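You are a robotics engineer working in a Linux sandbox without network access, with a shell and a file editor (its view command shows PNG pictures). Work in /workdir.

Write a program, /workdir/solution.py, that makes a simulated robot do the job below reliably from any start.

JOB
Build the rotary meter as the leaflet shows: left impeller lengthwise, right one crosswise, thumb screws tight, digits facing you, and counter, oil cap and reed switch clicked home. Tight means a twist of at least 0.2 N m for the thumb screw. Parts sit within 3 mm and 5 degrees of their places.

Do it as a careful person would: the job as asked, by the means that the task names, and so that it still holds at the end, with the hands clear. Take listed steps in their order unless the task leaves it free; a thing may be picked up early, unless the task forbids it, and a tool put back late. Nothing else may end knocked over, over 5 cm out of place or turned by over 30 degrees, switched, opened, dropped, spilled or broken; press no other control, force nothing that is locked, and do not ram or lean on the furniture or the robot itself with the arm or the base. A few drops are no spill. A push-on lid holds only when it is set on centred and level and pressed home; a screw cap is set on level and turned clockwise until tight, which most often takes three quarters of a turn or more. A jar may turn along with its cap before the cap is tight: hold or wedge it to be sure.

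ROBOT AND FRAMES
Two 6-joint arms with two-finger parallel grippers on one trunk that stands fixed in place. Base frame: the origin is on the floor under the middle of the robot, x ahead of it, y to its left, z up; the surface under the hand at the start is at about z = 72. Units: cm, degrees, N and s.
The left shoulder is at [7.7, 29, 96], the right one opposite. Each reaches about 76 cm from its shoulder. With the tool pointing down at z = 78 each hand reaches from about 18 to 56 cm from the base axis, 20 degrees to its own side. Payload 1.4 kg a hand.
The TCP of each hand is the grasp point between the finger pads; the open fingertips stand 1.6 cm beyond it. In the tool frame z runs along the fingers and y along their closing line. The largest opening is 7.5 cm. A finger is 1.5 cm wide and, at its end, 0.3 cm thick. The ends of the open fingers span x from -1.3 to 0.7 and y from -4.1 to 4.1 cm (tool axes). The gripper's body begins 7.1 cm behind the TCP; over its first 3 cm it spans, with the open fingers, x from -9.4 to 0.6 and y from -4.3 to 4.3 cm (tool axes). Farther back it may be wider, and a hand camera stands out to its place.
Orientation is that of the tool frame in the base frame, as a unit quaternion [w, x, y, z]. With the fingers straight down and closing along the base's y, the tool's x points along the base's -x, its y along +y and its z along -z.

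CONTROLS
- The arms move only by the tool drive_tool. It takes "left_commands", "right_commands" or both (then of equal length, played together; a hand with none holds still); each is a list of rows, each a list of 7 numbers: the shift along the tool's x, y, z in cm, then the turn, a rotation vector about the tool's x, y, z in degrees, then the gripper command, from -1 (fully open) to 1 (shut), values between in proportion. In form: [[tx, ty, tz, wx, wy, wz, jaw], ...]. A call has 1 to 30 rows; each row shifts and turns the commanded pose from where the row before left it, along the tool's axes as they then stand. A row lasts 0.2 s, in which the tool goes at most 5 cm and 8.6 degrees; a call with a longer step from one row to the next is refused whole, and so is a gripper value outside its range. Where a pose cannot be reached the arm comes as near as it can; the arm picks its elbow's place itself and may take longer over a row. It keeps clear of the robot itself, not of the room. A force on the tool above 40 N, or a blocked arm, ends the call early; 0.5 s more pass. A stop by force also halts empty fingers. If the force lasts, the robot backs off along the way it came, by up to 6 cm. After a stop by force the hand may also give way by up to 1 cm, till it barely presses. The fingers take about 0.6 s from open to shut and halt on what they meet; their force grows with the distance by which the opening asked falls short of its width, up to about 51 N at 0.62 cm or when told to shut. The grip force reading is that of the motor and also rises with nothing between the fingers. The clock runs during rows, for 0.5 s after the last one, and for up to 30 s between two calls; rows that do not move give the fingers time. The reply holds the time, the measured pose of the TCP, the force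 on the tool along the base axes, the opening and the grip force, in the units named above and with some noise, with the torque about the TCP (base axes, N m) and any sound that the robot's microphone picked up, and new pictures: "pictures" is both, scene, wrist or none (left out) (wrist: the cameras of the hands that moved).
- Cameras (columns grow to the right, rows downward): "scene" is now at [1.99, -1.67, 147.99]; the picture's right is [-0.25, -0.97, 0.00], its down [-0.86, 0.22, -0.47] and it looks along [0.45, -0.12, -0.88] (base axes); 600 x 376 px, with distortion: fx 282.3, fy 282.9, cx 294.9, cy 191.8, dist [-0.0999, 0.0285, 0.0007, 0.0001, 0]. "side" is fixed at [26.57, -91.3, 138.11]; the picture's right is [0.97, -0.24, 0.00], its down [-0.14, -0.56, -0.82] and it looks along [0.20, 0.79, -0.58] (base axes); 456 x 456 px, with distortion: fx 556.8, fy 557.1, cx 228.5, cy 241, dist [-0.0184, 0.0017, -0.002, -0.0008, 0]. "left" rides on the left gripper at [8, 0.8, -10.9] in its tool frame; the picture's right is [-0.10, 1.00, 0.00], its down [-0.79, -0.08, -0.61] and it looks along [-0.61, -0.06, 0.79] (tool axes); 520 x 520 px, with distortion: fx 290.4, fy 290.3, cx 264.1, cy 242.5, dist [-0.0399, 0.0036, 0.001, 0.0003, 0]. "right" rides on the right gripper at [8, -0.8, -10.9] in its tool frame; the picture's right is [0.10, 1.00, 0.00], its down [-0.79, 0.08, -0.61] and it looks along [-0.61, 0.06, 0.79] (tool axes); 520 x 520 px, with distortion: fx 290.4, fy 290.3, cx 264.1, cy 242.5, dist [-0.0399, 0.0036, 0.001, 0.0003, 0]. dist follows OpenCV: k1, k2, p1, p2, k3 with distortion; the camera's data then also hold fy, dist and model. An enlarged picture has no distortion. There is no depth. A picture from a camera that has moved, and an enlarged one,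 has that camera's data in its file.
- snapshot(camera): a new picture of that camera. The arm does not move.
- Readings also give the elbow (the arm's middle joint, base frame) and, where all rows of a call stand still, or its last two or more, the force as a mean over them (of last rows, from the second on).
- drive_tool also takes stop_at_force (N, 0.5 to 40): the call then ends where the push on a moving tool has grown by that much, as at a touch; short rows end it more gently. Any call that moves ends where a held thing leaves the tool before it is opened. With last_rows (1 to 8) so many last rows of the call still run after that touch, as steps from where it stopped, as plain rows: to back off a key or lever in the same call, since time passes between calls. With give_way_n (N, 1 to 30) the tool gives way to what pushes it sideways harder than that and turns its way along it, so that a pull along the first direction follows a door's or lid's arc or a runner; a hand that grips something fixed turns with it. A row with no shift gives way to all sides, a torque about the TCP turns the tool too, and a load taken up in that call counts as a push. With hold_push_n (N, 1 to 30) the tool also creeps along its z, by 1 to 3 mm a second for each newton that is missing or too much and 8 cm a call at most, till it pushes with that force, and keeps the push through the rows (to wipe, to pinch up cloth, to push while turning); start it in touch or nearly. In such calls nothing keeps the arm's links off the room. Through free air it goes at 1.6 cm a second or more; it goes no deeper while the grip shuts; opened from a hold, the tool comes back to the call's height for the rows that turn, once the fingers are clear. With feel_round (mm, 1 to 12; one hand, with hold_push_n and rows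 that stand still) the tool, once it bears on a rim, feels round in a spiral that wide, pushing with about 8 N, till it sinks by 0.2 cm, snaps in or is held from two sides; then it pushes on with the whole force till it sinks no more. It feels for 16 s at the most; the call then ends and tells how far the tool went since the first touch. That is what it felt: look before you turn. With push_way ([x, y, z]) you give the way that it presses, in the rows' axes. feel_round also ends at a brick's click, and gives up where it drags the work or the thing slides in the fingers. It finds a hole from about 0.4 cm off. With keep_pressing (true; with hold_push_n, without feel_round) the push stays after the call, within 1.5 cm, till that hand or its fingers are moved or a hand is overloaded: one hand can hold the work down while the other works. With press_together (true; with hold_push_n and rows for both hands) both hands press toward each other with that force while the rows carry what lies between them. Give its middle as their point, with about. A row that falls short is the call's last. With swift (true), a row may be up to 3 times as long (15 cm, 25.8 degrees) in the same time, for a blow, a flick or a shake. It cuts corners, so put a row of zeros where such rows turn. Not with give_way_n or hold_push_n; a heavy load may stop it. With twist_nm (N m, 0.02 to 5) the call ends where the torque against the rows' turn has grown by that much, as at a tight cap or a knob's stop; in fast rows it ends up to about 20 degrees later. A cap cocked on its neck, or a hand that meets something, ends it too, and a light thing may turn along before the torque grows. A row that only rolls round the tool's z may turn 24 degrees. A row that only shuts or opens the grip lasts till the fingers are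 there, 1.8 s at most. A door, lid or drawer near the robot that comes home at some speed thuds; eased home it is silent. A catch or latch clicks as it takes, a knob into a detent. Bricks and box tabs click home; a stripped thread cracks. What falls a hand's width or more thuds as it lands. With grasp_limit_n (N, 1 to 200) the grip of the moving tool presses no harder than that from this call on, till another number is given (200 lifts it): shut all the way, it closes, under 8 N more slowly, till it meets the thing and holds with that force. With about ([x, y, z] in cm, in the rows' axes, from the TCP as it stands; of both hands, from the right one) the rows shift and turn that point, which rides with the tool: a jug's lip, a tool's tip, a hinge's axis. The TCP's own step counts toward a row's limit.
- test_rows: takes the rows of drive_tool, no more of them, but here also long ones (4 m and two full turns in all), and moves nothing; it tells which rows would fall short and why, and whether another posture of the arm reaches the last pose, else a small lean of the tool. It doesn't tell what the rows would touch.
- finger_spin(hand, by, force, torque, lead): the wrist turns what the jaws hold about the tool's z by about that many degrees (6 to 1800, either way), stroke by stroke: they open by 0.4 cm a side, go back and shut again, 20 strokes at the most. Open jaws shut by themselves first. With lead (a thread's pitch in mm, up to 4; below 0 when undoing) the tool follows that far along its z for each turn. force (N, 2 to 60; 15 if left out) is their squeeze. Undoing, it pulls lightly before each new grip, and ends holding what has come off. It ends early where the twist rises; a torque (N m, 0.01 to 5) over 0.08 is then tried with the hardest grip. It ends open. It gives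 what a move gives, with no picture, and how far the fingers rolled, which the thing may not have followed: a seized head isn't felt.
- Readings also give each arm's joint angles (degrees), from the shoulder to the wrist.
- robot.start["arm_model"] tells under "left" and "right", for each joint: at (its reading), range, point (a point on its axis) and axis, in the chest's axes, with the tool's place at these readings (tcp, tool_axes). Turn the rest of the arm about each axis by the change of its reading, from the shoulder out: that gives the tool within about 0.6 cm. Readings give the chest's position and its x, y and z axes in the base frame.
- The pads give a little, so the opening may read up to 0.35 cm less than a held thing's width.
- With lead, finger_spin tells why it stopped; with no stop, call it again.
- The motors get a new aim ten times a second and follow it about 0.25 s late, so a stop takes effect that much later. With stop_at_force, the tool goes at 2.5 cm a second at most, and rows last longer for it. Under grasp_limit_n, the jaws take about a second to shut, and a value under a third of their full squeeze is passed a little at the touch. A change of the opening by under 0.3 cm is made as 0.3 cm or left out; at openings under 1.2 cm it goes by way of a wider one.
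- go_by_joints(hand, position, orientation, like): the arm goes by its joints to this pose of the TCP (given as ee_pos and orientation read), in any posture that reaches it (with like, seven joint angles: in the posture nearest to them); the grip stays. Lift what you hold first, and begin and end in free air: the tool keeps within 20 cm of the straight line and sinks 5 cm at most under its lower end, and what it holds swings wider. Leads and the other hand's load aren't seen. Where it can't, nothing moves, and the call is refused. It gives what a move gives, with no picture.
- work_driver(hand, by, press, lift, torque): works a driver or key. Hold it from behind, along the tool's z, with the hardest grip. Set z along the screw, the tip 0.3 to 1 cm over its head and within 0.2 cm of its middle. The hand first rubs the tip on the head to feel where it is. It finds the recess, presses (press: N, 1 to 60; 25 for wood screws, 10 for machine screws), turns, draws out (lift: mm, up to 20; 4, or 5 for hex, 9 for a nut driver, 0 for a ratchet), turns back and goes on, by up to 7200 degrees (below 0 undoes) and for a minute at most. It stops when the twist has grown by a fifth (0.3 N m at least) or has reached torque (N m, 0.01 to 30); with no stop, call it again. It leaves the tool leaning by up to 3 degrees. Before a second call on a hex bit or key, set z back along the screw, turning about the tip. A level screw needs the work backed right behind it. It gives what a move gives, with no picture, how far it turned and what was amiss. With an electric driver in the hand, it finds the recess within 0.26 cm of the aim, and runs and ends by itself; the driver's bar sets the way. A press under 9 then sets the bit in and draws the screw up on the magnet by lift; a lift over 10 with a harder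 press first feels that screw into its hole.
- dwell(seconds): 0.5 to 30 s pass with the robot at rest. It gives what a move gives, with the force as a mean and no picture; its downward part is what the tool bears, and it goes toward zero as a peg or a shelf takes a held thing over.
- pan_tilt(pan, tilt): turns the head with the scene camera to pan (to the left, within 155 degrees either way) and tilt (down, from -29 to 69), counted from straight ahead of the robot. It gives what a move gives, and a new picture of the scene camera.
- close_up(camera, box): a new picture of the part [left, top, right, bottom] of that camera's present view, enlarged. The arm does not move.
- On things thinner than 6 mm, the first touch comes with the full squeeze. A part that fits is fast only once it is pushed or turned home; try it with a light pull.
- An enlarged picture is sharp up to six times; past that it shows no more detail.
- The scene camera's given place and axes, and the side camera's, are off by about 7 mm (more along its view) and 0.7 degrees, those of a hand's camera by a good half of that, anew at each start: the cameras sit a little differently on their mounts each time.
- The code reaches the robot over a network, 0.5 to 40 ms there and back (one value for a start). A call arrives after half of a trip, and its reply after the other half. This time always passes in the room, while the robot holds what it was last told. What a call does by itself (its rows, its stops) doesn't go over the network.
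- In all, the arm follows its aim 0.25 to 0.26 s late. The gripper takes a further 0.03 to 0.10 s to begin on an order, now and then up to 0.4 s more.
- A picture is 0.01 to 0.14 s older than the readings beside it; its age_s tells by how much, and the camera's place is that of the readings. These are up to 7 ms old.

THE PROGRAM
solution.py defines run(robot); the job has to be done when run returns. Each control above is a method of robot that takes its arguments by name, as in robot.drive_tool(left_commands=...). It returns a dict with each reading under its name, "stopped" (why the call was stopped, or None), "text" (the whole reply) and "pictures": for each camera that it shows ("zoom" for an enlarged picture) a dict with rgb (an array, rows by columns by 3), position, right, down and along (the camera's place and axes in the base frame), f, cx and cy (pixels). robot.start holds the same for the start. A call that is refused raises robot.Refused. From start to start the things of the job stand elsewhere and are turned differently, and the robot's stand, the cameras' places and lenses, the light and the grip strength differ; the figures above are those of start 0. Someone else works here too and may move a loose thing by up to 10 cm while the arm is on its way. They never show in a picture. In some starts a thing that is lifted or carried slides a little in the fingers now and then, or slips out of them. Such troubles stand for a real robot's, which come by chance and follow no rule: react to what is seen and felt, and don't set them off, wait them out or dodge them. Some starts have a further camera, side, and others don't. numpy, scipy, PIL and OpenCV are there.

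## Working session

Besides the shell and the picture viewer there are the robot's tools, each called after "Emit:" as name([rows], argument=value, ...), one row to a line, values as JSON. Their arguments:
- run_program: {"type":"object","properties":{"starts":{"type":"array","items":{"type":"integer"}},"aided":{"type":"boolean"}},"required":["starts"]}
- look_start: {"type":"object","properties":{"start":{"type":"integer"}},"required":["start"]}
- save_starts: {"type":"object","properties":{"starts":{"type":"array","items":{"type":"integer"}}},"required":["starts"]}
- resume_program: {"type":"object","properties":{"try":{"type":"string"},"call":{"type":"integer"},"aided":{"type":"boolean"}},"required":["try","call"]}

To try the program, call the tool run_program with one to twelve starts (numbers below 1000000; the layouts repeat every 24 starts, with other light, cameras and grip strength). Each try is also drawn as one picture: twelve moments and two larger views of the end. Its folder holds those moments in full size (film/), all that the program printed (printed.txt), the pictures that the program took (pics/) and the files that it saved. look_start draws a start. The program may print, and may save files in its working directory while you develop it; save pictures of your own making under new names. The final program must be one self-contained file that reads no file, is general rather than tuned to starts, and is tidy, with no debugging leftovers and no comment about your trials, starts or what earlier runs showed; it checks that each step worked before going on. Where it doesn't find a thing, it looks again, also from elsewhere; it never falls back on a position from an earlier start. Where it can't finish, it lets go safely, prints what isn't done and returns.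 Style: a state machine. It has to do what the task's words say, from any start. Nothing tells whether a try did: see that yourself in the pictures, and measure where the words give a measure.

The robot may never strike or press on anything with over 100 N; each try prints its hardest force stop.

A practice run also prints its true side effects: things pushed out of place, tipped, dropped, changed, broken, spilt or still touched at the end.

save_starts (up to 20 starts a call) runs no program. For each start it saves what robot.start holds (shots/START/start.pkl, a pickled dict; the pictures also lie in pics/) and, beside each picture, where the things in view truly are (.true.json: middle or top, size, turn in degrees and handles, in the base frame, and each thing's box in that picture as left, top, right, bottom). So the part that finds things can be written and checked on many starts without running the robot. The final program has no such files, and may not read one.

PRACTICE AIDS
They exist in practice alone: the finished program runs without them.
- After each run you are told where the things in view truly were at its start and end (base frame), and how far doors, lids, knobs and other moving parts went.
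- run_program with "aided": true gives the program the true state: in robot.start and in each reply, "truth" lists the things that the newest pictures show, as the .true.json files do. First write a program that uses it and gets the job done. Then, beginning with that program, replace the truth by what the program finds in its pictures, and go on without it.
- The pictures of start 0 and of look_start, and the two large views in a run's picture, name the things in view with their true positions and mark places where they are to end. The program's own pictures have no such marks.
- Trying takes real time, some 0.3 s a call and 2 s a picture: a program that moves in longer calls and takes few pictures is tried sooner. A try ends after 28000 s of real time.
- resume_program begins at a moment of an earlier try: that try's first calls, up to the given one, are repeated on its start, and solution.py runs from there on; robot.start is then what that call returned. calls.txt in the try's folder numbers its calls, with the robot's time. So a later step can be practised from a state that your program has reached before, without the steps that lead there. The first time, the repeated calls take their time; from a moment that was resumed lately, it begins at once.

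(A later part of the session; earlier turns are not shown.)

```bash
cd /workdir && cat src/a_geom.py src/b_kin.py src/c_shape.py
```

```text
import collections
import enum
import functools
import itertools
import re
from dataclasses import dataclass

import cv2
import numpy as np
from scipy.linalg import block_diag
from scipy.ndimage import maximum_filter1d
from scipy.spatial import ConvexHull
from scipy.spatial.transform import Rotation

DEG = np.pi / 180
UP = np.array([0.0, 0.0, 1.0])


# ---------------------------------------------------------------------------
# Poses: 4 x 4 matrices, lengths in cm, angles in radians
# ---------------------------------------------------------------------------

def pose(position=(0, 0, 0), rotation=None):
    result = np.eye(4)
    result[:3, 3] = position
    if rotation is not None:
        result[:3, :3] = rotation
    return result


def shift(x=0.0, y=0.0, z=0.0):
    return pose((x, y, z))


def turn(axis, angle):
    """Turn about the x, y or z axis; an array of angles gives an array of poses."""
    angle = np.asarray(angle, float)
    i, j = {"x": (1, 2), "y": (2, 0), "z": (0, 1)}[axis]
    result = np.tile(np.eye(4), angle.shape + (1, 1))
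    result[..., i, i] = result[..., j, j] = np.cos(angle)
    result[..., j, i] = np.sin(angle)
    result[..., i, j] = -np.sin(angle)
    return result


def inverse(frame):
    return np.linalg.inv(frame)


def apply(frame, points):
    """Points given in a frame (or in each of several frames), in the outer frame."""
    points = np.asarray(points, float)
    if points.ndim == 1:
        return frame[..., :3, :3] @ points + frame[..., :3, 3]
    return points @ np.swapaxes(frame[..., :3, :3], -1, -2) + frame[..., None, :3, 3]


def nudge(step):
    """The pose made of a shift step[:3] and a rotation vector step[3:]."""
    return pose(step[:3], cv2.Rodrigues(np.array(step[3:], float))[0])


def step_of(frame):
    """The reverse of nudge."""
    return np.r_[frame[:3, 3], Rotation.from_matrix(frame[:3, :3]).as_rotvec()]


def gap_between(start, end):
    """Shift and rotation vector from one pose to another, along the outer axes."""
    spin = Rotation.from_matrix(end[:3, :3] @ start[:3, :3].T).as_rotvec()
    return np.r_[end[:3, 3] - start[:3, 3], spin]


def length(vectors):
    return np.linalg.norm(vectors, axis=-1)


def unit(vectors):
    return vectors / np.maximum(length(vectors), 1e-12)[..., None]


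def wrap(angle, period=2 * np.pi):
    return (angle + period / 2) % period - period / 2


def yaw_of(frame):
    return np.arctan2(frame[1, 0], frame[0, 0])


def tilt_of(frame):
    return np.arccos(np.clip(frame[2, 2], -1, 1))


# ---------------------------------------------------------------------------
# Kinematics of one arm
# ---------------------------------------------------------------------------

class Linkage:
    """Joints: swing, shoulder, elbow, wrist pitch, wrist yaw, roll; alike for both arms."""

    SHOULDER, UPPER, FORE, FORE_SIDE, WRIST, HAND, CRANK = 2.0, 26.4, 24.5, 6.0, 7.39, 16.64, 4.4
    TOOL = pose((HAND, 0, -CRANK), [[0, 0, 1], [0, 1, 0], [-1, 0, 0]])
    LOW = np.array([-140, -80, 24, -84, -82, -113]) * DEG
    HIGH = np.array([140, 110, 165, 84, 82, 113]) * DEG

    def __init__(self, start, side):
        chest = pose(start["chest position"], np.array(start["chest axes"]).T)
        points = apply(chest, start["arm_model"][side]["point"])
        self.base = np.r_[points[0, :2], points[1, 2]]
        self.mirror = 1 if side == "right" else -1

    def from_reading(self, angles):
        swing, shoulder, _, elbow, pitch, yaw, roll = angles
        return np.array([self.mirror * swing, shoulder, elbow, pitch,
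                         self.mirror * (90 - yaw), self.mirror * roll]) * DEG

    def frames(self, q):
        """The frame after each joint, and that of the tool."""
        q = np.moveaxis(np.asarray(q), -1, 0)
        links = (pose(self.base) @ turn("z", q[0]),
                 shift(self.SHOULDER) @ turn("y", q[1]),
                 shift(z=self.UPPER) @ turn("y", q[2] - np.pi / 2),
                 shift(self.FORE, 0, self.FORE_SIDE) @ turn("y", q[3]),
                 shift(self.WRIST) @ turn("z", q[4]),
                 turn("x", q[5]),
                 self.TOOL)
        return list(itertools.accumulate(links, np.matmul))

    def tool(self, q):
        return self.frames(q)[-1]

    def jacobian(self, q, point=(0, 0, 0)):
        """Shift of a point of the tool and turn of the tool per radian of each joint."""
        frames = self.frames(q)
        axes = np.array([frame[:3, k] for frame, k in zip(frames, (2, 1, 1, 1, 2, 0))])
        levers = apply(frames[-1], point) - np.array([frame[:3, 3] for frame in frames[:6]])
        return np.vstack([np.cross(axes, levers).T, axes.T])

    def joints(self, tool):
        """Joint angles for one or many tool poses; what is too far is met in height only."""
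        hand = tool @ inverse(self.TOOL)
        wrist = hand[..., :3, 3] - self.base
        swing = np.arctan2(wrist[..., 1], wrist[..., 0])
        local = turn("z", -swing) @ hand
        yaw = np.arcsin(np.clip(local[..., 1, 0], -1, 1))
        dip = np.arctan2(-local[..., 2, 0], local[..., 0, 0])
        roll = np.arctan2(-local[..., 1, 2], local[..., 1, 1])
        out = np.hypot(wrist[..., 0], wrist[..., 1]) - self.SHOULDER - self.WRIST * np.cos(dip)
        up = wrist[..., 2] + self.WRIST * np.sin(dip)
        fore = np.hypot(self.FORE, self.FORE_SIDE)
        least_bend = self.LOW[2] - 1e-4 - np.arctan2(self.FORE_SIDE, self.FORE)
        longest = self.UPPER ** 2 + fore ** 2 + 2 * self.UPPER * fore * np.cos(least_bend)
        out = np.minimum(out, np.sqrt(np.maximum(longest - up ** 2, 0)))
        bend = np.arccos(np.clip((out ** 2 + up ** 2 - self.UPPER ** 2 - fore ** 2)
                                 / (2 * self.UPPER * fore), -1, 1))
        shoulder = np.arctan2(out, up) - np.arctan2(fore * np.sin(bend), self.UPPER + fore * np.cos(bend))
        elbow = bend + np.arctan2(self.FORE_SIDE, self.FORE)
        return np.stack([swing, shoulder, elbow, dip + np.pi / 2 - shoulder - elbow, yaw, roll], -1)

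    def margin(self, q):
        """How far the joints are from the nearest end of their working range."""
        return np.minimum(q - self.LOW, self.HIGH - q).min(-1)


# ---------------------------------------------------------------------------
# Shapes: edges to match in pictures, convex solids that hide things, skin points to keep clear of
# ---------------------------------------------------------------------------

def arc(radius, x=0.0, y=0.0, start=0.0, end=360.0, count=36):
    angles = np.linspace(start, end, count, endpoint=abs(end - start) < 360) * DEG
    return np.c_[x + radius * np.cos(angles), y + radius * np.sin(angles)]


def oblong(size_x, size_y, radius=0.01, x=0.0, y=0.0):
    """A rectangle with rounded corners, anticlockwise."""
    corners = ((1, 1), (-1, 1), (-1, -1), (1, -1))
    return np.vstack([arc(radius, x + i * (size_x / 2 - radius), y + j * (size_y / 2 - radius),
                          90 * k, 90 * k + 90, 6) for k, (i, j) in enumerate(corners)])


def at_height(outline, z):
    return np.c_[outline, np.full(len(outline), float(z))]


def along(line, spacing, closed=True):
    """Evenly spaced points of a polyline, and its direction at each."""
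    line = np.vstack([line, line[:1]]) if closed else np.asarray(line, float)
    legs = np.diff(line, axis=0)
    run = np.r_[0, np.cumsum(length(legs))]
    count = max(16 if closed else 1, round(run[-1] / spacing))
    marks = (np.arange(count) + 0.5) * run[-1] / count
    leg = np.searchsorted(run, marks) - 1
    return line[leg] + unit(legs[leg]) * (marks - run[leg])[:, None], unit(legs[leg])


class Shape:
    def __init__(self, spacing=0.2):
        self.spacing = spacing
        self.edges = np.zeros((0, 4, 3))    # point, direction, normals of the two faces that meet there
        self.sharp = np.zeros(0, bool)      # the other edges show only where they are the outline
        self.solids = []                    # the bounding planes of each convex piece
        self.corners = np.zeros((0, 3))
        self.skin = np.zeros((0, 3))
        self.core = np.zeros((0, 3))        # points well inside
        self.middle, self.radius = np.zeros(3), 0.0

    def _add_edges(self, points, directions, first, second, sharp=True):
        rows = np.stack(np.broadcast_arrays(points, directions, first, second), 1)
        self.edges = np.vstack([self.edges, rows])
        self.sharp = np.r_[self.sharp, np.full(len(rows), sharp)]

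    def solid(self, corners):
        hull = ConvexHull(corners)
        self.solids.append(np.unique(hull.equations.round(4), axis=0))
        corners = hull.points[hull.vertices]
        self.corners = np.vstack([self.corners, corners])
        self.core = np.vstack([self.core, 0.7 * corners + 0.3 * corners.mean(0)])
        self.middle = (self.corners.min(0) + self.corners.max(0)) / 2
        self.radius = length(self.corners - self.middle).max()
        return self

    def block(self, outline, bottom, top, frame=np.eye(4)):
        """A convex prism that takes up room but has no edges to match."""
        rim = along(outline, 2 * self.spacing)[0]
        levels = np.linspace(bottom, top, 2 + int((top - bottom) / (4 * self.spacing)))
        middle = rim.mean(0)
        rings = 1 + int(length(rim - middle).min() / (4 * self.spacing))
        lid = [at_height(middle + (rim[::2] - middle) * k / rings, top) for k in range(1, rings)]
        self.skin = np.vstack([self.skin, apply(frame, np.vstack([at_height(rim, z) for z in levels] + lid))])
        return self.solid(apply(frame, np.vstack([at_height(outline[::2], z) for z in (bottom, top)])))

    def wall(self, outline, bottom, top, frame=np.eye(4), rims=(True, True)):
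        """The edges of a prism: its lower and upper rim and the lines along its side."""
        def outward(directions):
            return np.cross(directions, UP) @ frame[:3, :3].T

        for z, facing, wanted in zip((bottom, top), (-1, 1), rims):
            if wanted:
                points, directions = along(at_height(outline, z), self.spacing)
                self._add_edges(apply(frame, points), directions @ frame[:3, :3].T,
                                outward(directions), facing * frame[:3, 2])
        sides = outward(unit(at_height(np.roll(outline, -1, 0) - outline, 0)))
        heights = along([[bottom], [top]], self.spacing, closed=False)[0][:, 0]
        for z in heights:
            self._add_edges(apply(frame, at_height(outline, z)), frame[:3, 2],
                            sides, np.roll(sides, 1, 0), sharp=False)
        return self

    def prism(self, outline, bottom, top, frame=np.eye(4), rims=(True, True)):
        return self.block(outline, bottom, top, frame).wall(outline, bottom, top, frame, rims)

    def mark(self, outline, z, frame=np.eye(4), facing=1):
        """A closed line on a flat face: the rim of a hole, or a change of colour."""
        points, directions = along(apply(frame, at_height(outline, z)), self.spacing)
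        self._add_edges(points, directions, facing * frame[:3, 2], facing * frame[:3, 2])
        return self

    def loft(self, sections):
        """A solid through a row of cross-sections, of which only the outline is matched."""
        for k, (near, far) in enumerate(zip(sections, sections[1:])):
            self.solid(np.vstack([near, far]))
            faces = unit(np.cross(np.roll(near, -1, 0) - near, far - near))
            faces *= np.sign(((near - near.mean(0)) * faces).sum(1))[:, None]
            for i, face in enumerate(faces):
                self._add_edges(*along([near[i], far[i]], self.spacing, False), face, faces[i - 1], False)
                if k == 0:
                    end = unit(near.mean(0) - far.mean(0)) * [0, 0, 1]
                    self._add_edges(*along([near[i - 1], near[i]], self.spacing / 2, False), faces[i - 1], end, False)
        return self

    def facing_edges(self, eye):
        """Points and directions of the edges that are turned towards an eye."""
        first, second = np.einsum("nkj,nj->kn", self.edges[:, 2:], unit(eye - self.edges[:, 0])) > 0
        shown = np.where(self.sharp, first | second, first != second)
        return self.edges[shown, 0], self.edges[shown, 1]

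    def hides(self, eye, points, grown):
        """Which points lie in or behind this shape, grown by a margin, as seen from an eye."""
        hidden = np.zeros(len(points), bool)
        for planes in self.solids:
            outside = planes[:, :3] @ eye + planes[:, 3] - grown
            slope = (points - eye) @ planes[:, :3].T
            cut = -outside / np.where(abs(slope) < 1e-9, 1e-9, slope)
            enters = np.where(slope <= -1e-9, cut, 0).max(1, initial=0)
            leaves = np.where(slope > -1e-9, cut, 1).min(1, initial=1)
            hidden |= enters < leaves
        return hidden

    def contains(self, points):
        return np.any([(points @ planes[:, :3].T + planes[:, 3]).max(1) < -0.06 for planes in self.solids], 0)

    def visible_edges(self, eye):
        points, directions = self.facing_edges(eye)
        shown = ~self.hides(eye, points, -0.03)
        return points[shown], directions[shown]
```

```bash
cd /workdir && cat src/d_parts.py src/e_picture.py
```

```text
# ---------------------------------------------------------------------------
# The meter and the hand. A part's frame lies in the middle of its foot: x right, y back, z up.
# ---------------------------------------------------------------------------

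TABLE = 72.0
FRONT, BOARD = turn("x", np.pi / 2), shift(z=0.4) @ turn("x", 67 * DEG)
BODY_TOP, PLATE_TOP, COVER_TOP, RACK_TOP = 5.9, 7.3, 11.3, 1.6
CASE = oblong(12.8, 5.9, 0.45)
SHAFTS = ((-1.6, 0.0), (1.6, 0.0))
DOWEL_HOLES = ((-4.6, 1.8), (4.6, 1.8))
SCREW_HOLES = ((-5.3, -0.4), (5.3, -0.4))
BOSS, NIPPLE, REED_HOLE = (-1.6, 0.0), (2.5, 1.3), (0.0, 0.6)
TEETH = 32


class Rest:
    """A way of lying: the axis is tilted about a point of it, so far along it and so high up."""

    def __init__(self, tilt=0.0, along=0.0, height=0.0, slack=(0.5, 0.5)):
        self.tilted = turn("x", tilt * DEG) @ shift(z=-along)
        self.frame, self.slack = shift(z=height) @ self.tilted, slack
        self.lying = tilt % 180 != 0

    def covariance(self, across, degrees):
        change = adjoint(inverse(self.tilted))
        return change @ doubt((across, across, 0.12 if self.lying else 0.05), (*self.slack, degrees)) @ change.T


STANDING, IN_HOLE = Rest(), Rest(slack=(2.5, 2.5))


@dataclass(eq=False)
class Kind:
    name: str
    shape: Shape
    grips: tuple = ()       # (width, heights, directions) where the fingers may close; no directions means any
    folds: int = 0          # how often it looks alike in one turn about its axis; 0 for a round part
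    spins: tuple = (0,)     # turns about its axis to try when matching it, for details that repeat
    rests: tuple = (STANDING,)
    holes: tuple = ()       # the places that the rack has for it
    tints: tuple = ()       # pairs of a colour and the points of its skin that have it
    weight: float = 0.2     # newtons


def drilled(shape, z, *patterns):
    for radius, places in patterns:
        for place in places:
            shape.mark(arc(radius, *place), z)
    return shape


def body_shape():
    shape = Shape(0.25).prism(CASE, 0.1, BODY_TOP).prism(oblong(16.7, 10.93), 0, 0.1, rims=(False, True))
    meet = np.arccos(1.6 / 2.41) / DEG
    chamber = arc(2.41, 1.6, 0, meet - 180, 180 - meet, 60)[:-1]
    shape.mark(np.vstack([chamber, -chamber]), BODY_TOP)
    drilled(shape, BODY_TOP, (0.31, SCREW_HOLES), (0.39, DOWEL_HOLES))
    drilled(shape, 0.15, (0.58, itertools.product((-7.78, 7.78), (-4.8, 4.8))))
    for x in (-4.18, 4.18):
        shape.mark(oblong(2.9, 2.3, x=x, y=3.24), 2.95, FRONT)
    port = arc(2.0, 0, 3.13)
    return shape.prism(port, -5.17, 5.17, FRONT, rims=(False, False)).mark(arc(1.49, 0, 3.13), 5.17, FRONT)


def impeller_shape():
    roll = np.exp(1j * np.linspace(0, np.pi / 2, 20, endpoint=False))
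    lobe, waist = 5 * roll - roll ** 5, 1j * (3 * roll + roll ** -3)[::2]
    cycloid = np.r_[lobe, waist, -lobe, -waist] * 0.387 * np.exp(-1j * np.pi / 4)
    outline = np.c_[cycloid.real, cycloid.imag]
    shape = Shape(0.12).wall(outline - 0.028 * unit(outline), 0.8, 4.87).block(oblong(2.4, 1.5), 0.8, 4.87)
    shape.block(arc(1.1, -1.2), 0.8, 4.87).block(arc(1.1, 1.2), 0.8, 4.87)
    return shape.prism(arc(0.39), 4.87, 9.35).mark(arc(0.25), 9.5).prism(arc(0.39), 0, 0.8, rims=(False, False))


def dowel_shape():
    return Shape(0.1).prism(arc(0.4), 0.15, 3.45).block(arc(0.25), 0, 3.6).mark(arc(0.25), 3.6)


def ring_shape(height, *radii):
    return drilled(Shape(0.1).prism(arc(1.1), 0, height), height, *((r, [(0, 0)]) for r in radii))


def gear_shape():
    angles = (np.arange(TEETH)[:, None] + [-0.38, -0.14, 0.14, 0.38]).ravel() * 2 * np.pi / TEETH
    teeth = np.tile([1.49, 1.675, 1.675, 1.49], TEETH)[:, None] * np.c_[np.cos(angles), np.sin(angles)]
    return Shape(0.08).block(arc(1.55), 0, 0.8).mark(teeth, 0.8).prism(arc(0.8), 0.8, 1.4).mark(arc(0.46), 1.4)


def plate_shape():
    return drilled(Shape().prism(CASE, 0, 1.4), 1.4, (1.14, SHAFTS), (0.36, SCREW_HOLES), (0.43, DOWEL_HOLES))


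def cover_shape():
    shape = Shape().prism(CASE, 0, 4).prism(arc(0.9, *BOSS), 4, 4.75).prism(arc(0.5, *NIPPLE), 4, 4.8)
    return drilled(shape, 4, (0.365, SCREW_HOLES))


def screw_shape():
    shape = Shape(0.1).prism(arc(1.2), 7.08, 8.2).mark(arc(1.045), 8.3)
    return shape.prism(arc(0.565), 6.42, 7.08, rims=(True, False)).prism(arc(0.287), 0, 6.42, rims=(False, False))


def counter_shape():
    shape = Shape(0.15).prism(oblong(4.6, 4.0, 0.29), 0, 3.6).mark(arc(0.44, *REED_HOLE), 3.6)
    return shape.mark(oblong(4.02, 2.02, y=2.08), 2.02, FRONT).mark(oblong(3.69, 1.15, y=2.3), 2.02, FRONT)


def reed_shape():
    shape = Shape(0.1).prism(arc(0.74), 1.35, 3.3).prism(arc(0.4), 3.4, 3.9, rims=(True, False)).mark(arc(0.31), 4.0)
    return shape.prism(arc(0.4), 0.12, 1.35, rims=(True, False)).block(arc(0.3), 0, 0.12)


def rack_shape():
    return Shape(0.4).prism(oblong(16, 18.9, 0.6, -21, 2.25), 0, RACK_TOP)


def leaflet_shape():
    sheet = oblong(42, 40, x=-12.1, y=20)
    corners = apply(BOARD, at_height(sheet, 0))
    return Shape(0.5).block(sheet, -0.4, 0, BOARD).solid(np.vstack([corners, corners * (1, 1, 0)]))


def figure_shape():
    """The dark view from above in the lower right corner of the leaflet, by which the leaflet is found."""
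    shape = Shape(0.3).block(oblong(10.4, 7.2, y=4.85), -0.4, 0, BOARD).mark(oblong(10.4, 7.2, y=4.85), 0, BOARD)
    return shape.mark(oblong(8.1, 3.9, 0.3, y=4.85), 0, BOARD).mark(oblong(17.6, 0.02), 0, BOARD)


def neighbours_shape():
    """The tray to the left of the mat, and the other station with its glass tube to the right."""
    shape = Shape(0.5).block(oblong(18.4, 43, 0.5, -45.3, 2.6), 0, 3).block(oblong(11, 18, 0.5, 41, 2), 0, 1.6)
    return shape.block(oblong(30, 25, 1, 52, -1.5), 0, 5).block(arc(1.5, 38.2, 8.5), 0, 14)


def rings(radius, *heights, at=(0, 0)):
    return np.vstack([at_height(arc(radius, *at, count=12), z) for z in heights])


# A colour: weights for the logarithms of red, green and blue, and the least that their sum comes to.
RED, GREEN, BLUE = ((1, -1, 0), 0.16), ((-0.5, 1, -0.5), 0.08), ((-1, 0, 1), 0.14)
YELLOW, DARK, NOT_BLACK = ((0.5, 0.5, -1), 0.06), ((-0.33, -0.33, -0.33), 0.15), ((0.33, 0.33, 0.33), -0.6)
ACROSS, LENGTHWISE, LEVEL = (0, 180), (90, 270), (2, 0.5)

BODY = Kind("meter body", body_shape(), folds=1, tints=((YELLOW, at_height(oblong(11, 4.6), BODY_TOP)),))
RACK = Kind("rack", rack_shape(), folds=1)
LEAFLET = Kind("leaflet", leaflet_shape(), folds=1)
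FIGURE = Kind("figure", figure_shape(), folds=1, tints=((DARK, apply(BOARD, at_height(oblong(9, 5, 0.3, y=4.85), 0))),))
NEIGHBOURS = Kind("neighbours", neighbours_shape())
IMPELLER = Kind("impeller", impeller_shape(), ((0.78, (7.0, 8.2), None), (4.6, (3.6, 2.0), LENGTHWISE)), folds=2,
                rests=(STANDING, *(Rest(tilt, 0.8, 1.08, (5, 3)) for tilt in (90, 73, 57))),
                holes=((-25.5, 9, 0.8), (-16.5, 9, 0.8)), weight=1.1,
                tints=((DARK, np.vstack([rings(1.1, 2, 4, at=(x, 0)) for x in (-1.2, 1.2)])),))
DOWEL = Kind("dowel pin", dowel_shape(), ((0.8, (2.4, 2.7), None),), rests=(STANDING, Rest(90, 1.8, 0.4, LEVEL)),
             holes=((-26.5, -5, 0.4), (-21, -5, 0.4)))
PLATE = Kind("head plate", plate_shape(), ((5.9, (0.8, 1.0, 1.15), ACROSS),), folds=1, weight=2.8,
             tints=((DARK, np.vstack([rings(0.2, 1.4, at=hole) for hole in DOWEL_HOLES])),))
BEARING = Kind("ball bearing", ring_shape(1.1, 0.87, 0.62, 0.41), ((2.2, (1.1, 1.2, 0.95), None),),
               tints=((RED, rings(0.75, 1.1)),))
GEAR = Kind("timing gear", gear_shape(), ((3.1, (0.85, 1.0, 1.1), None),),
            spins=tuple(np.arange(-1, 2) * 2 * np.pi / TEETH / 3))
MAGNET = Kind("magnet coupling", ring_shape(1.2, 0.945, 0.62, 0.45), ((2.2, (0.95, 1.1, 1.25), None),),
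              tints=((RED, np.vstack([rings(1.02, 1.2), rings(1.1, 0.3, 0.6, 0.9)])),))
COVER = Kind("gear cover", cover_shape(), ((5.9, (2.0, 3.0), ACROSS),), folds=1, weight=5.0,
             tints=((YELLOW, at_height(oblong(8, 5), 4)),))
SCREW = Kind("thumb screw", screw_shape(), ((2.4, (7.65,), None),),
             rests=(STANDING, *(Rest(tilt, 7.65, 1.25, (4, 0.5)) for tilt in (82, 96, 102))),
             holes=((-25.5, 1.6, 0.4), (-16.5, 1.6, 0.4)),
             tints=((DARK, np.vstack([rings(1.2, 7.4, 7.9), rings(0.6, 8.3)])), (NOT_BLACK, rings(0.26, 2, 3.5, 5))))
COUNTER = Kind("counter", counter_shape(), ((4.0, (2.0, 2.8), ACROSS), (4.6, (2.0, 2.8), LENGTHWISE)), folds=1,
               tints=((DARK, rings(0.2, 3.6, at=REED_HOLE)),), weight=0.7)
CAP = Kind("oil cap", Shape(0.1).prism(arc(0.9), 0, 1.68).mark(arc(0.78), 1.8), ((1.8, (1.0, 1.3), None),),
           rests=(STANDING, Rest(90, 0.9, 0.9, LEVEL)), tints=((BLUE, rings(0.9, 0.6, 1.2)),))
REED = Kind("reed switch", reed_shape(), ((1.46, (2.4, 2.8), None),), rests=(STANDING, Rest(90, 2.3, 0.75, LEVEL)),
            holes=((-15.5, -5, 0.4),), tints=((GREEN, rings(0.74, 1.8, 2.3, 2.8)),))


@dataclass(eq=False)
class Place:
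    """Where a part is to go, in the frame of the meter's body."""

    name: str
    kind: Kind
    frame: np.ndarray
    gates: tuple = ()       # where it threads in or on: how high above its place, and at which level of the part
    drop: float = 0.0       # it is let go so far above its place, where the fingers can't follow it
    leeway: float = 0.25    # and may be let go so much higher still
    push: float = 3.0       # newtons
    clicks: bool = False

    @property
    def entry(self):
        return self.gates[0][0] if self.gates else 0.0


def both(kind, spots, z, **how):
    return [Place(f"{side} {kind.name}", kind, shift(*spot, z), **how) for side, spot in zip(("left", "right"), spots)]


LEAFLET_STEPS = (
    Place("left impeller", IMPELLER, shift(*SHAFTS[0], 0.9), ((4.2, 0.8), (0.8, 0))),
    Place("right impeller", IMPELLER, shift(*SHAFTS[1], 0.9) @ turn("z", np.pi / 2), ((4.2, 0.8), (0.8, 0))),
    *both(DOWEL, DOWEL_HOLES, 4.7, gates=((1.2, 0),), push=8),
    Place("head plate", PLATE, shift(z=BODY_TOP), ((4.5, 0), (2.4, 0)), push=6),
    *both(BEARING, SHAFTS, 6.6, gates=((3.8, 0),), drop=0.35, leeway=0.3),
    *both(GEAR, SHAFTS, 7.7, gates=((2.7, 0),), push=6),
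    Place("magnet coupling", MAGNET, shift(*SHAFTS[0], 9.1), ((1.3, 0),), push=6),
    Place("gear cover", COVER, shift(z=PLATE_TOP), ((3.1, 0), (1.0, 0)), push=6),
    *both(SCREW, SCREW_HOLES, BODY_TOP, gates=((5.4, 0),), drop=0.5, leeway=2.0, push=0),
    Place("counter", COUNTER, shift(*BOSS, COVER_TOP), ((0.8, 0),), clicks=True),
    Place("oil cap", CAP, shift(*NIPPLE, COVER_TOP), ((0.9, 0),), clicks=True),
    Place("reed switch", REED, shift(*BOSS) @ shift(*REED_HOLE, 13.7), ((1.2, 0),), clicks=True),
)

WIDEST = 7.5
PINCH = np.array([0.0, 0.0, 1.0])       # the point between the pads, in the tool's frame, that takes a part
FINGER = np.array([                     # cross-sections of a finger: z, back edge, inner face, outer face
    (1.6, -0.51, 0.0, 0.285), (-1.06, -2.82, 0.06, 0.77), (-2.8, -4.42, 0.2, 1.47),
    (-4.3, -6.5, 0.2, 2.1), (-5.0, -9.4, 0.2, 2.3), (-7.1, -9.4, 0.2, 2.3)])
FINGER_FRONT = 0.645


@functools.cache
def fingers_shape(width):
    shape = Shape(0.12)
    for side in (-1, 1):
        sections = [np.array([(x, side * (width / 2 + y), z) for x, y in
                              ((FINGER_FRONT, inner), (FINGER_FRONT, outer), (back, outer), (back, inner))])
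                    for z, back, inner, outer in FINGER]
        shape.loft(sections[:3]).solid(np.vstack(sections[2:]))
    return shape


def hand_distance(points, width):
    """About how far points in the tool's frame lie from the fingers, and from the rest of the hand."""
    x, y, z = np.moveaxis(points, -1, 0)
    depth, back, _, outer = FINGER[::-1].T
    aside = abs(y) - width / 2
    fingers = np.maximum.reduce([x - FINGER_FRONT, 0.75 * (np.interp(z, depth, back) - x), z - depth[-1],
                                 depth[0] - z, -aside, aside - np.interp(z, depth, outer)])
    rails = np.maximum.reduce([abs(x + 4.4) - 5.0, abs(y) - 4.3, abs(z + 8.0) - 1.2])
    motor = np.maximum(np.hypot(x + 4.4, y) - 2.9, z + 8.0)
    camera = np.maximum.reduce([abs(x - 4.0) - 6.0, abs(y) - 2.3, abs(z + 11.2) - 2.0])
    return fingers, np.minimum.reduce([rails, motor, camera])


def hand_corners(width):
    """The outermost points of the fingertips, and of the rest of the hand, in the tool's frame."""
    fingers = [(x, side * (width / 2 + outer), z) for z, back, _, outer in FINGER
               for x in (FINGER_FRONT, back) for side in (-1, 1)]
    rest = [*itertools.product((-9.4, 0.6), (-4.3, 4.3), (-7.0,)),
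            *itertools.product((8.0,), (-2.3, 2.3), (-9.2,)), *itertools.product((10.0,), (-2.3, 2.3), (-11.2,))]
    return np.array(fingers[:4]), np.array(fingers[4:] + rest)


# ---------------------------------------------------------------------------
# Pictures, and fitting the edges of a shape to them
# ---------------------------------------------------------------------------

def stated_camera(data):
    axes = np.array([data["right"], data["down"], data["along"]]).T
    return pose(data["position"], Rotation.from_matrix(axes).as_matrix())


def stitched(tiles):
    """One large picture out of enlarged parts of the same view."""
    f = tiles[0]["f"]
    boxes = np.array([(np.array([[0, 0], np.subtract(tile["rgb"].shape[1::-1], 1)])
                       - [tile["cx"], tile["cy"]]) * f / tile["f"] for tile in tiles])
    origin = boxes[:, 0].min(0)
    size = (boxes[:, 1].max(0) - origin).astype(int)
    rgb = np.zeros((size[1], size[0], 3), np.uint8)
    for tile, box in zip(tiles, boxes):
        warp = np.c_[np.eye(2) * f / tile["f"], box[0] - origin]
        cv2.warpAffine(np.ascontiguousarray(tile["rgb"]), warp, tuple(size), rgb,
                       borderMode=cv2.BORDER_TRANSPARENT)
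    return dict(tiles[0], rgb=rgb, cx=-origin[0], cy=-origin[1])


class Picture:
    """An enlarged, and so undistorted, picture. Points are given in the camera's frame."""

    DIRECTIONS, FARTHEST_SHIFT = 12, 260

    def __init__(self, data):
        self.rgb = np.asarray(data["rgb"], np.float32)
        self.f = data["f"]
        self.centre = np.array([data["cx"], data["cy"]])
        self.size = np.array(self.rgb.shape[1::-1])
        self.stated = stated_camera(data)
        self.tone = np.log(self.rgb + 30)
        self.brightness = np.percentile(self.tone[::8, ::8], 60)
        self._smooth, self._maps = {}, {}

    def project(self, points):
        return self.centre + self.f * points[..., :2] / np.maximum(points[..., 2:], 0.1)

    def rays(self, pixels):
        return unit(np.concatenate([(pixels - self.centre) / self.f, np.ones_like(pixels[..., :1])], -1))

    def holds(self, pixels, border=2):
        return ((pixels >= border) & (pixels <= self.size - 1 - border)).all(-1)

    def outline(self, frame, points, directions):
        """Pixels of edge points of a shape at a frame, and the edges' normals in the picture."""
        pixels = self.project(apply(frame, points))
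< truncated lines 306-334 >
...normals):
        angles = np.arctan2(normals[..., 1], normals[..., 0])
        return np.round(angles * self.DIRECTIONS / np.pi).astype(int) % self.DIRECTIONS

    def shares(self, normals):
        """Weights for the points of an outline, by which its long straight parts don't outvote the rest."""
        bins = self.direction_bins(normals)
        counts = np.bincount(bins, minlength=self.DIRECTIONS)
        weights = (np.roll(counts, 1) + counts + np.roll(counts, -1))[bins] ** -0.5
        return weights / weights.sum()

    def best_shifts(self, pixels, normals, reach, grain, count):
        """The shifts of an outline, within reach pixels, that put it best onto edges, and their scores."""
        span = int(min(reach, self.FARTHEST_SHIFT) / grain) + 1
        maps = self.edge_maps(grain)
        places = np.round(np.clip(pixels, -self.size / 2, 1.5 * self.size) / grain).astype(int)
        low, high = places.min(0) - span, places.max(0) + span + 1
        window = np.full((self.DIRECTIONS, *(high - low)[::-1]), 15, np.uint8)
        (left, top), (right, bottom) = np.clip([low, high], 0, maps.shape[:0:-1])
        if left < right and top < bottom:
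            window[:, top - low[1]:bottom - low[1], left - low[0]:right - low[0]] = maps[:, top:bottom, left:right]
        total = np.zeros((2 * span + 1, 2 * span + 1), np.float32)
        for (u, v), k, share in zip(places - span - low, self.direction_bins(normals), np.float32(self.shares(normals))):
            total += share * window[k, v:v + 2 * span + 1, u:u + 2 * span + 1]
        rows, columns = np.nonzero((total == cv2.dilate(total, np.ones((5, 5), np.uint8)))
                                   & (total >= 0.7 * total.max()))
        order = np.argsort(-total[rows, columns])[:count]
        return (np.c_[columns, rows][order] - span) * float(grain), total[rows, columns][order]

    def has_colour(self, colour, tones):
        """Whether tones have a colour; darkness counts from the picture's usual brightness."""
        weights, least = colour
        return (tones - self.brightness) @ weights > least

    def tinted_share(self, kind, frame, screens):
        """The least share, over a part's tints, of visible points at which the picture has their colour."""
        least = 1.0
        for colour, points in kind.tints:
            facing = seen = apply(frame, points[~kind.shape.hides(inverse(frame)[:3, 3], points, -0.04)])
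            for shape, place in screens:
                seen = seen[~shape.hides(inverse(place)[:3, 3], apply(inverse(place), seen), 0)]
            pixels = self.project(seen)
            columns, rows = pixels[self.holds(pixels)].round().astype(int).T
            least = min(least, self.has_colour(colour, self.tone[rows, columns]).sum()
                        / max(len(rows), 0.7 * len(facing), 1))
        return least

    def nearest_edges(self, pixels, normals, spread):
        """Along each normal, the way in pixels to the likeliest edge, and how clear it is (0 to 1)."""
        grain = 1 if spread < 4 else 2 if spread < 10 else 4
        steps = np.arange(-int(2.5 * spread / grain) - 3, int(2.5 * spread / grain) + 4) * grain
        tone = 0
        for aside in (-1.5, 0, 1.5):
            base = pixels + aside * grain * normals[:, ::-1] * [1, -1]
            grid = (base[:, None] + steps[:, None] * normals[:, None]).astype(np.float32)
            tone = tone + cv2.remap(self.smooth(grain), grid, None, cv2.INTER_LINEAR,
                                    borderMode=cv2.BORDER_REPLICATE) / 3
        slope = self._contrast(tone[:, 2:] - tone[:, :-2]) / 2
        before, middle, after = slope[:, :-2], slope[:, 1:-1], slope[:, 2:]
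        places = steps[2:-2] + grain * np.clip(
            0.5 * (after - before) / np.maximum(2 * middle - before - after, 1e-6), -0.5, 0.5)
        clear = np.where((middle >= before) & (middle > after), middle ** 2 / (middle ** 2 + 0.015 ** 2), 0)
        best = (clear * middle ** 0.3 * np.exp(-0.5 * (places / spread) ** 2)).argmax(1)
        rows = np.arange(len(pixels))
        return places[rows, best], clear[rows, best]

    def sensitivity(self, frame, points, normals):
        """Pixels along each normal per nudge of the shape in its own frame."""
        seen = apply(frame, points)
        pull = np.c_[normals, -(normals * seen[:, :2]).sum(1) / seen[:, 2]] * self.f / seen[:, 2:]
        pull = pull @ frame[:3, :3]
        return np.c_[pull, np.cross(points, pull)]


def screens_before(shape, frame, others):
    """Those (shape, frame) pairs that lie near the line of sight to a shape at a frame."""
    sight = unit(apply(frame, shape.middle))
    return [(other, place) for other, place in others
            if length(np.cross(apply(place, other.middle), sight)) < shape.radius + other.radius]


class Fit:
    """The pose of a shape in a camera's frame, from an expected pose and its covariance.

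    screens lists the (shape, frame) pairs that may hide it. match is the share of its visible
    edges that the picture bears out, and information what the picture tells about the pose.
    """

    FEWEST_POINTS = 14

    def __init__(self, picture, shape, expected, covariance, screens=(), spins=(0,)):
        self.picture, self.shape, self.expected, self.screens = picture, shape, expected, screens
        self.stiffness = np.linalg.inv(covariance + 1e-8 * np.eye(6))
        self.frame, self.match, self.count, self.information = expected, 0.0, 0, np.zeros((6, 6))
        self.merit = -np.inf
        self.scale = picture.f / max(length(apply(expected, shape.corners.mean(0))), 1)
        for spin in spins:
            for frame, spread in self._first_guesses(expected @ turn("z", spin), covariance):
                self._refine(frame, spread)

    @property
    def surprise(self):
        """How many standard deviations the pose lies from the expected one."""
        return self._surprise(self.frame)

    def _surprise(self, frame):
        step = step_of(inverse(self.expected) @ frame)
        return np.sqrt(step @ self.stiffness @ step)

    def _edges(self, frame):
        points, directions = self.shape.visible_edges(inverse(frame)[:3, 3])
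        seen = apply(frame, points)
        shown = self.picture.holds(self.picture.project(seen))
        seen -= 0.2 * unit(seen)
        for shape, place in self.screens:
            local = inverse(place)
            shown[shown] = ~shape.hides(local[:3, 3], apply(local, seen[shown]), 0.04)
        return points[shown], directions[shown]

    def _first_guesses(self, frame, covariance):
        """Poses to refine, found by sliding the outline over the picture, with their doubt in pixels."""
        picture = self.picture
        points, directions = self._edges(frame)
        if len(points) < self.FEWEST_POINTS:
            return
        self.count = max(self.count, len(points))
        pixels, normals = picture.outline(frame, points, directions)
        slide = np.array([picture.sensitivity(frame, points, np.tile(axis, (len(points), 1))).mean(0)
                          for axis in np.eye(2)])
        sliding = slide @ covariance @ slide.T + 0.01 * np.eye(2)
        gain = covariance @ slide.T @ np.linalg.inv(sliding)
        rows = picture.sensitivity(frame, points, normals)
        bending = np.sqrt(np.einsum("ni,ij,nj->n", rows, covariance - gain @ slide @ covariance, rows).mean())
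        reach = 3.5 * np.sqrt(np.linalg.eigvalsh(sliding)[-1]) + 3
        grain = int(np.clip(min(0.7 * bending, np.ptp(pixels, axis=0).max() / 30), 1 + (reach > 80), 8))
        for move in picture.best_shifts(pixels, normals, reach, grain, 4)[0]:
            yield frame @ nudge(gain @ move), np.clip(bending, 1.5 * grain, 3 * grain)

    def _refine(self, frame, spread):
        picture = self.picture
        finest = max(0.8, 0.012 * self.scale)
        for k, blur in enumerate(np.r_[np.geomspace(max(spread, finest), finest, 8), finest, finest]):
            if k % 3 == 0:
                points, directions = self._edges(frame)
                if len(points) < self.FEWEST_POINTS:
                    return
            pixels, normals = picture.outline(frame, points, directions)
            misses, clear = picture.nearest_edges(pixels, normals, 1.3 * blur)
            rows = picture.sensitivity(frame, points, normals)
            strayed = step_of(inverse(self.expected) @ frame)
            step = np.zeros(6)
            for _ in range(3):
                weights = clear / (1 + ((misses - rows @ step) / blur) ** 2) ** 2 / blur ** 2
                information = rows.T @ (weights[:, None] * rows)
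                step = np.linalg.solve(information + self.stiffness,
                                       rows.T @ (weights * misses) - self.stiffness @ strayed)
            frame = frame @ nudge(step)
        support = clear * np.exp(-0.5 * ((misses - rows @ step) / finest) ** 2)
        match = support @ picture.shares(normals) * min(1, len(points) / (0.7 * self.count))
        merit = match - 0.004 * self._surprise(frame) ** 2
        if merit > self.merit:
            self.frame, self.match, self.merit = frame, match, merit
            self.information = information * min(1, 100 / len(points))


Find = collections.namedtuple("Find", "score frame rest")


def best_first(finds):
    return sorted(finds, key=lambda find: -find.score)


@dataclass
class Patch:
    """A level patch on which a part may rest in some ways, turned by some degrees or else by any."""

    middle: tuple
    reach: tuple
    rests: tuple = (STANDING,)
    yaws: range = None

    @property
    def corners(self):
        return self.middle + np.array(list(itertools.product((-1, 0, 1), (-1, 0, 1), (0, 1)))) * (*self.reach, 5)

    def holds(self, point, border=0.0):
        return (abs(point[:2] - self.middle[:2]) <= np.add(self.reach, border)).all()

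    def cells(self, size):
        counts = np.ceil(2 * np.array(self.reach) / size)
        xs, ys = ((np.arange(count) + 0.5 - count / 2) * size for count in counts)
        return [np.add(self.middle, (x, y, 0)) for x in xs for y in ys]


class Search:
    """Looks for a kind of part all over a patch. view is the patch's frame in that of the camera."""

    CELL_ANGLE, ROUGH_GUESSES, FINE_GUESSES, FITS, LEAST_MATCH = 0.13, 2000, 150, 14, 0.42

    def __init__(self, picture, view, kind, screens=()):
        self.picture, self.view, self.kind, self.shape, self.screens = picture, view, kind, kind.shape, screens
        self.eye = inverse(view)[:3, 3]

    def finds(self, patch, allowed=bool):
        """All that looks like the part and is allowed, the best first."""
        rough = (guess for guess in best_first(self._guesses(patch))[:self.ROUGH_GUESSES]
                 if allowed(guess) and self._tinted(self.view @ guess.frame) > 0.45)
        tried, found = [], []
        for _, frame, rest in best_first(map(self._sharpened, itertools.islice(rough, self.FINE_GUESSES))):
            if len(tried) < self.FITS and not any(self._alike(frame, other) for other in tried):
                tried.append(frame)
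                fit = Fit(self.picture, self.shape, self.view @ frame, rest.covariance(0.3, 4),
                          self._screens_of(self.view @ frame), self.kind.spins)
                if fit.match > self.LEAST_MATCH and self._shows_enough(fit) and self._tinted(fit.frame) > 0.6:
                    found.append(Find((fit.merit - 0.3) * np.sqrt(fit.count), inverse(self.view) @ fit.frame, rest))
        return best_first(found)

    def _alike(self, frame, other):
        gap = gap_between(frame @ pose(self.shape.middle), other @ pose(self.shape.middle))
        return length(gap[:3]) < 0.3 and length(gap[3:]) < 5 * DEG

    def _shows_enough(self, fit):
        return fit.count > 0.35 * len(self.shape.visible_edges(inverse(fit.frame)[:3, 3])[0])

    def _tinted(self, frame):
        return self.picture.tinted_share(self.kind, frame, self._screens_of(frame))

    def _screens_of(self, frame):
        return screens_before(self.shape, frame, self.screens)

    def _scale(self, point):
        """Pixels per cm at a point."""
        return self.picture.f / max(apply(self.view, point)[2], 1)

    def _grain(self, point, fineness):
        return int(np.clip(self._scale(point) * self.shape.radius / fineness, 1, 12))

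    def _guesses(self, patch):
        kind = self.kind
        size = self.CELL_ANGLE * length(self.eye - patch.middle)
        reach = min(0.65 * size, 1.3 * max(patch.reach))
        for cell, rest in itertools.product(patch.cells(size), patch.rests):
            if self._worth_a_look(cell + kind.shape.middle, reach + kind.shape.radius):
                folds = 1 if rest.lying else kind.folds
                yaws = np.array(patch.yaws or range(0, 360 // folds, 10)) * DEG if folds else kind.spins
                for frame in turn("z", yaws) @ rest.frame:
                    frame[:3, 3] += cell - apply(frame, kind.shape.middle) * [1, 1, 0]
                    yield from (guess for guess in self._slid(frame, rest, reach, self._grain(cell, 16))
                                if patch.holds(apply(guess.frame, kind.shape.middle)))

    def _sharpened(self, guess):
        middle = apply(guess.frame, self.shape.middle)
        yaws = np.array((-3.3, 0, 3.3)) * DEG if guess.rest.lying or self.kind.folds else self.kind.spins
        finer = [found for frame in pose(middle) @ turn("z", yaws) @ pose(-middle) @ guess.frame
                 for found in self._slid(frame, guess.rest, 0.12 * self.shape.radius, self._grain(middle, 34))]
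        score, frame, rest = best_first(finer)[0]
        return Find(score * min(self._tinted(self.view @ frame), 0.9), frame, rest)

    def _worth_a_look(self, point, reach):
        pixel, reach = self.picture.project(apply(self.view, point)), reach * self._scale(point)
        (left, top), (right, bottom) = np.clip([pixel - reach, pixel + reach], 0, self.picture.size).astype(int)
        tones = self.picture.smooth(2)[top:bottom:2, left:right:2]
        return tones.size and all(self.picture.has_colour(colour, tones).any() for colour, _ in self.kind.tints)

    def _slid(self, frame, rest, reach, grain):
        """The best places, within reach, to which a frame slides on its level."""
        points, directions = self.shape.visible_edges(apply(inverse(frame), self.eye))
        every = 1 + 2 * (len(points) // 160)
        pixels, normals = self.picture.outline(self.view @ frame, points[::every], directions[::every])
        middle = apply(frame, points.mean(0))
        shifts, scores = self.picture.best_shifts(pixels, normals, reach * self._scale(middle), grain, 3)
        rays = self.picture.rays(self.picture.project(apply(self.view, middle)) + shifts) @ self.view[:3, :3]
        places = self.eye + rays * (middle[2] - self.eye[2]) / np.minimum(rays[:, 2:], -1e-3)
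        return [Find(score, pose(place - middle) @ frame, rest) for score, place in zip(scores, places)]
```

```bash
cd /workdir && cat src/f_belief.py
```

```text
# ---------------------------------------------------------------------------
# What is believed about arms, cameras and things: one Kalman filter over a tree of frames
# ---------------------------------------------------------------------------

def adjoint(frame):
    """Carries a small shift and turn from a frame's own axes to the outer ones."""
    result = np.zeros((6, 6))
    result[:3, :3] = result[3:, 3:] = frame[:3, :3]
    result[:3, 3:] = np.cross(frame[:3, 3], frame[:3, :3].T).T
    return result


def doubt(shifts, degrees, axes=np.eye(3)):
    """A covariance from standard deviations of shift and turn along the rows of axes."""
    rows = np.kron(np.eye(2), axes) * np.r_[np.broadcast_to(shifts, 3), np.broadcast_to(degrees, 3) * DEG][:, None]
    return rows.T @ rows


class Belief:
    def __init__(self):
        self.covariance = np.zeros((0, 0))
        self.corrections = []

    def add(self, covariance, correct):
        """Takes in six more unknowns; correct is called with each change of them."""
        size = len(self.covariance)
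        self.covariance = block_diag(self.covariance, covariance)
        self.corrections.append(correct)
        return slice(size, size + 6)

    def reset(self, slot, covariance, kept=0.0):
        self.covariance[slot] *= kept
        self.covariance[:, slot] *= kept
        self.covariance[slot, slot] += (1 - kept ** 2) * covariance

    def learn(self, rows, prior, step, information):
        """Updates by a fit that began with the covariance prior and moved by step."""
        spread = self.covariance @ rows.T
        change = spread @ np.linalg.solve(prior, step)
        self.covariance -= spread @ np.linalg.solve(np.eye(6) + information @ prior, information) @ spread.T
        self.covariance = (self.covariance + self.covariance.T) / 2
        for correct, part in zip(self.corrections, change.reshape(-1, 6)):
            correct(part)


class Node:
    """An uncertain frame that rides on a parent: another node, an arm, or with None the robot's base."""

    def __init__(self, belief, frame, covariance, parent=None):
        self.belief, self.frame, self.parent = belief, frame, parent
        self.slot = belief.add(covariance, self._correct)

    def _correct(self, step):
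        self.frame = self.frame @ nudge(step)

    @property
    def pose(self):
        return self.parent.pose @ self.frame if self.parent else self.frame

    def jacobian(self):
        rows = self.parent.jacobian() if self.parent else np.zeros((6, len(self.belief.covariance)))
        rows[:, self.slot] += adjoint(self.pose)
        return rows

    def jacobian_from(self, other):
        """How this frame, as seen from another, moves along its own axes with each unknown."""
        return adjoint(inverse(self.pose)) @ (self.jacobian() - (other.jacobian() if other else 0))

    def put(self, frame, covariance, parent=None):
        self.frame, self.parent = frame, parent
        self.belief.reset(self.slot, covariance)

    def loosen(self, covariance):
        self.belief.covariance[self.slot, self.slot] += covariance

    def hand_to(self, parent):
        """Changes the parent, and keeps the pose and all that is known about it."""
        change = np.eye(len(self.belief.covariance))
        change[self.slot] = self.jacobian_from(parent)
        self.belief.covariance = change @ self.belief.covariance @ change.T
        self.frame, self.parent = (inverse(parent.pose) @ self.pose if parent else self.pose), parent


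class Thing(Node):
    def __init__(self, belief, kind):
        super().__init__(belief, np.eye(4), doubt(1, 1))
        self.kind, self.shape = kind, kind.shape
        self.found = self.built = False

    @property
    def middle(self):
        return apply(self.pose, self.shape.middle)

    @property
    def corners(self):
        return apply(self.pose, self.shape.corners)


class Camera(Node):
    SHARPEST = 6.0

    def __init__(self, robot, name, belief, frame, covariance, parent):
        super().__init__(belief, frame, covariance, parent)
        data = robot.start["pictures"][name]
        self.robot, self.name = robot, name
        self.size = np.array(data["rgb"].shape[1::-1], float)
        self.lens = np.array([[data["f"], 0, data["cx"]], [0, data.get("fy", data["f"]), data["cy"]], [0, 0, 1]])
        self.distortion = np.array(data.get("dist", np.zeros(5)), float)

    def pixels(self, points):
        """Where points of the base frame lie in the camera's full view."""
        seen = apply(inverse(self.pose), points)
        seen[:, 2] = np.maximum(seen[:, 2], length(seen[:, :2]) / 1.6)
        return cv2.projectPoints(seen, np.zeros(3), np.zeros(3), self.lens, self.distortion)[0][:, 0]

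    def enlarged(self, middle, zoom):
        half = self.size / 2 / np.clip(zoom, 1.02, self.SHARPEST)
        middle = np.clip(middle, half + 0.5, self.size - 1.5 - half)
        box = np.r_[middle - half, middle + half].tolist()
        return self.robot.close_up(camera=self.name, box=box)["pictures"]["zoom"]

    def picture_of(self, points, margin):
        """An enlarged picture that just holds some points, with a margin in cm."""
        pixels = np.clip(self.pixels(points), 0, self.size)
        border = margin * self.lens[0, 0] / length(points.mean(0) - self.pose[:3, 3])
        zoom = (self.size / (np.ptp(pixels, axis=0) + 2 * border)).min()
        return Picture(self.enlarged((pixels.min(0) + pixels.max(0)) / 2, zoom))

    def mosaic_of(self, points, zoom):
        """A picture of some points that is put together from enlarged ones."""
        pixels = np.clip(self.pixels(points), 0, self.size)
        stride = 0.93 * self.size / zoom
        counts = np.maximum(np.ceil(np.ptp(pixels, axis=0) / stride), 1)
        grid = itertools.product(*(np.arange(count) - (count - 1) / 2 for count in counts))
        middle = (pixels.min(0) + pixels.max(0)) / 2
        return Picture(stitched([self.enlarged(middle + stride * place, zoom) for place in grid]))


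class Head:
    def __init__(self, robot, belief):
        self.robot, self.belief = robot, belief
        self.pose = stated_camera(robot.start["pictures"]["scene"])
        self.camera = Camera(robot, "scene", belief, np.eye(4), doubt((0.5, 0.5, 0.9), 0.5), self)

    def jacobian(self):
        return np.zeros((6, len(self.belief.covariance)))

    def turn_to(self, point):
        x, y, z = point - self.pose[:3, 3]
        reply = self.robot.pan_tilt(pan=float(np.arctan2(y, x) / DEG),
                                    tilt=float(min(np.arctan2(-z, np.hypot(x, y)) / DEG, 68)))
        self.pose = stated_camera(reply["pictures"]["scene"])
```

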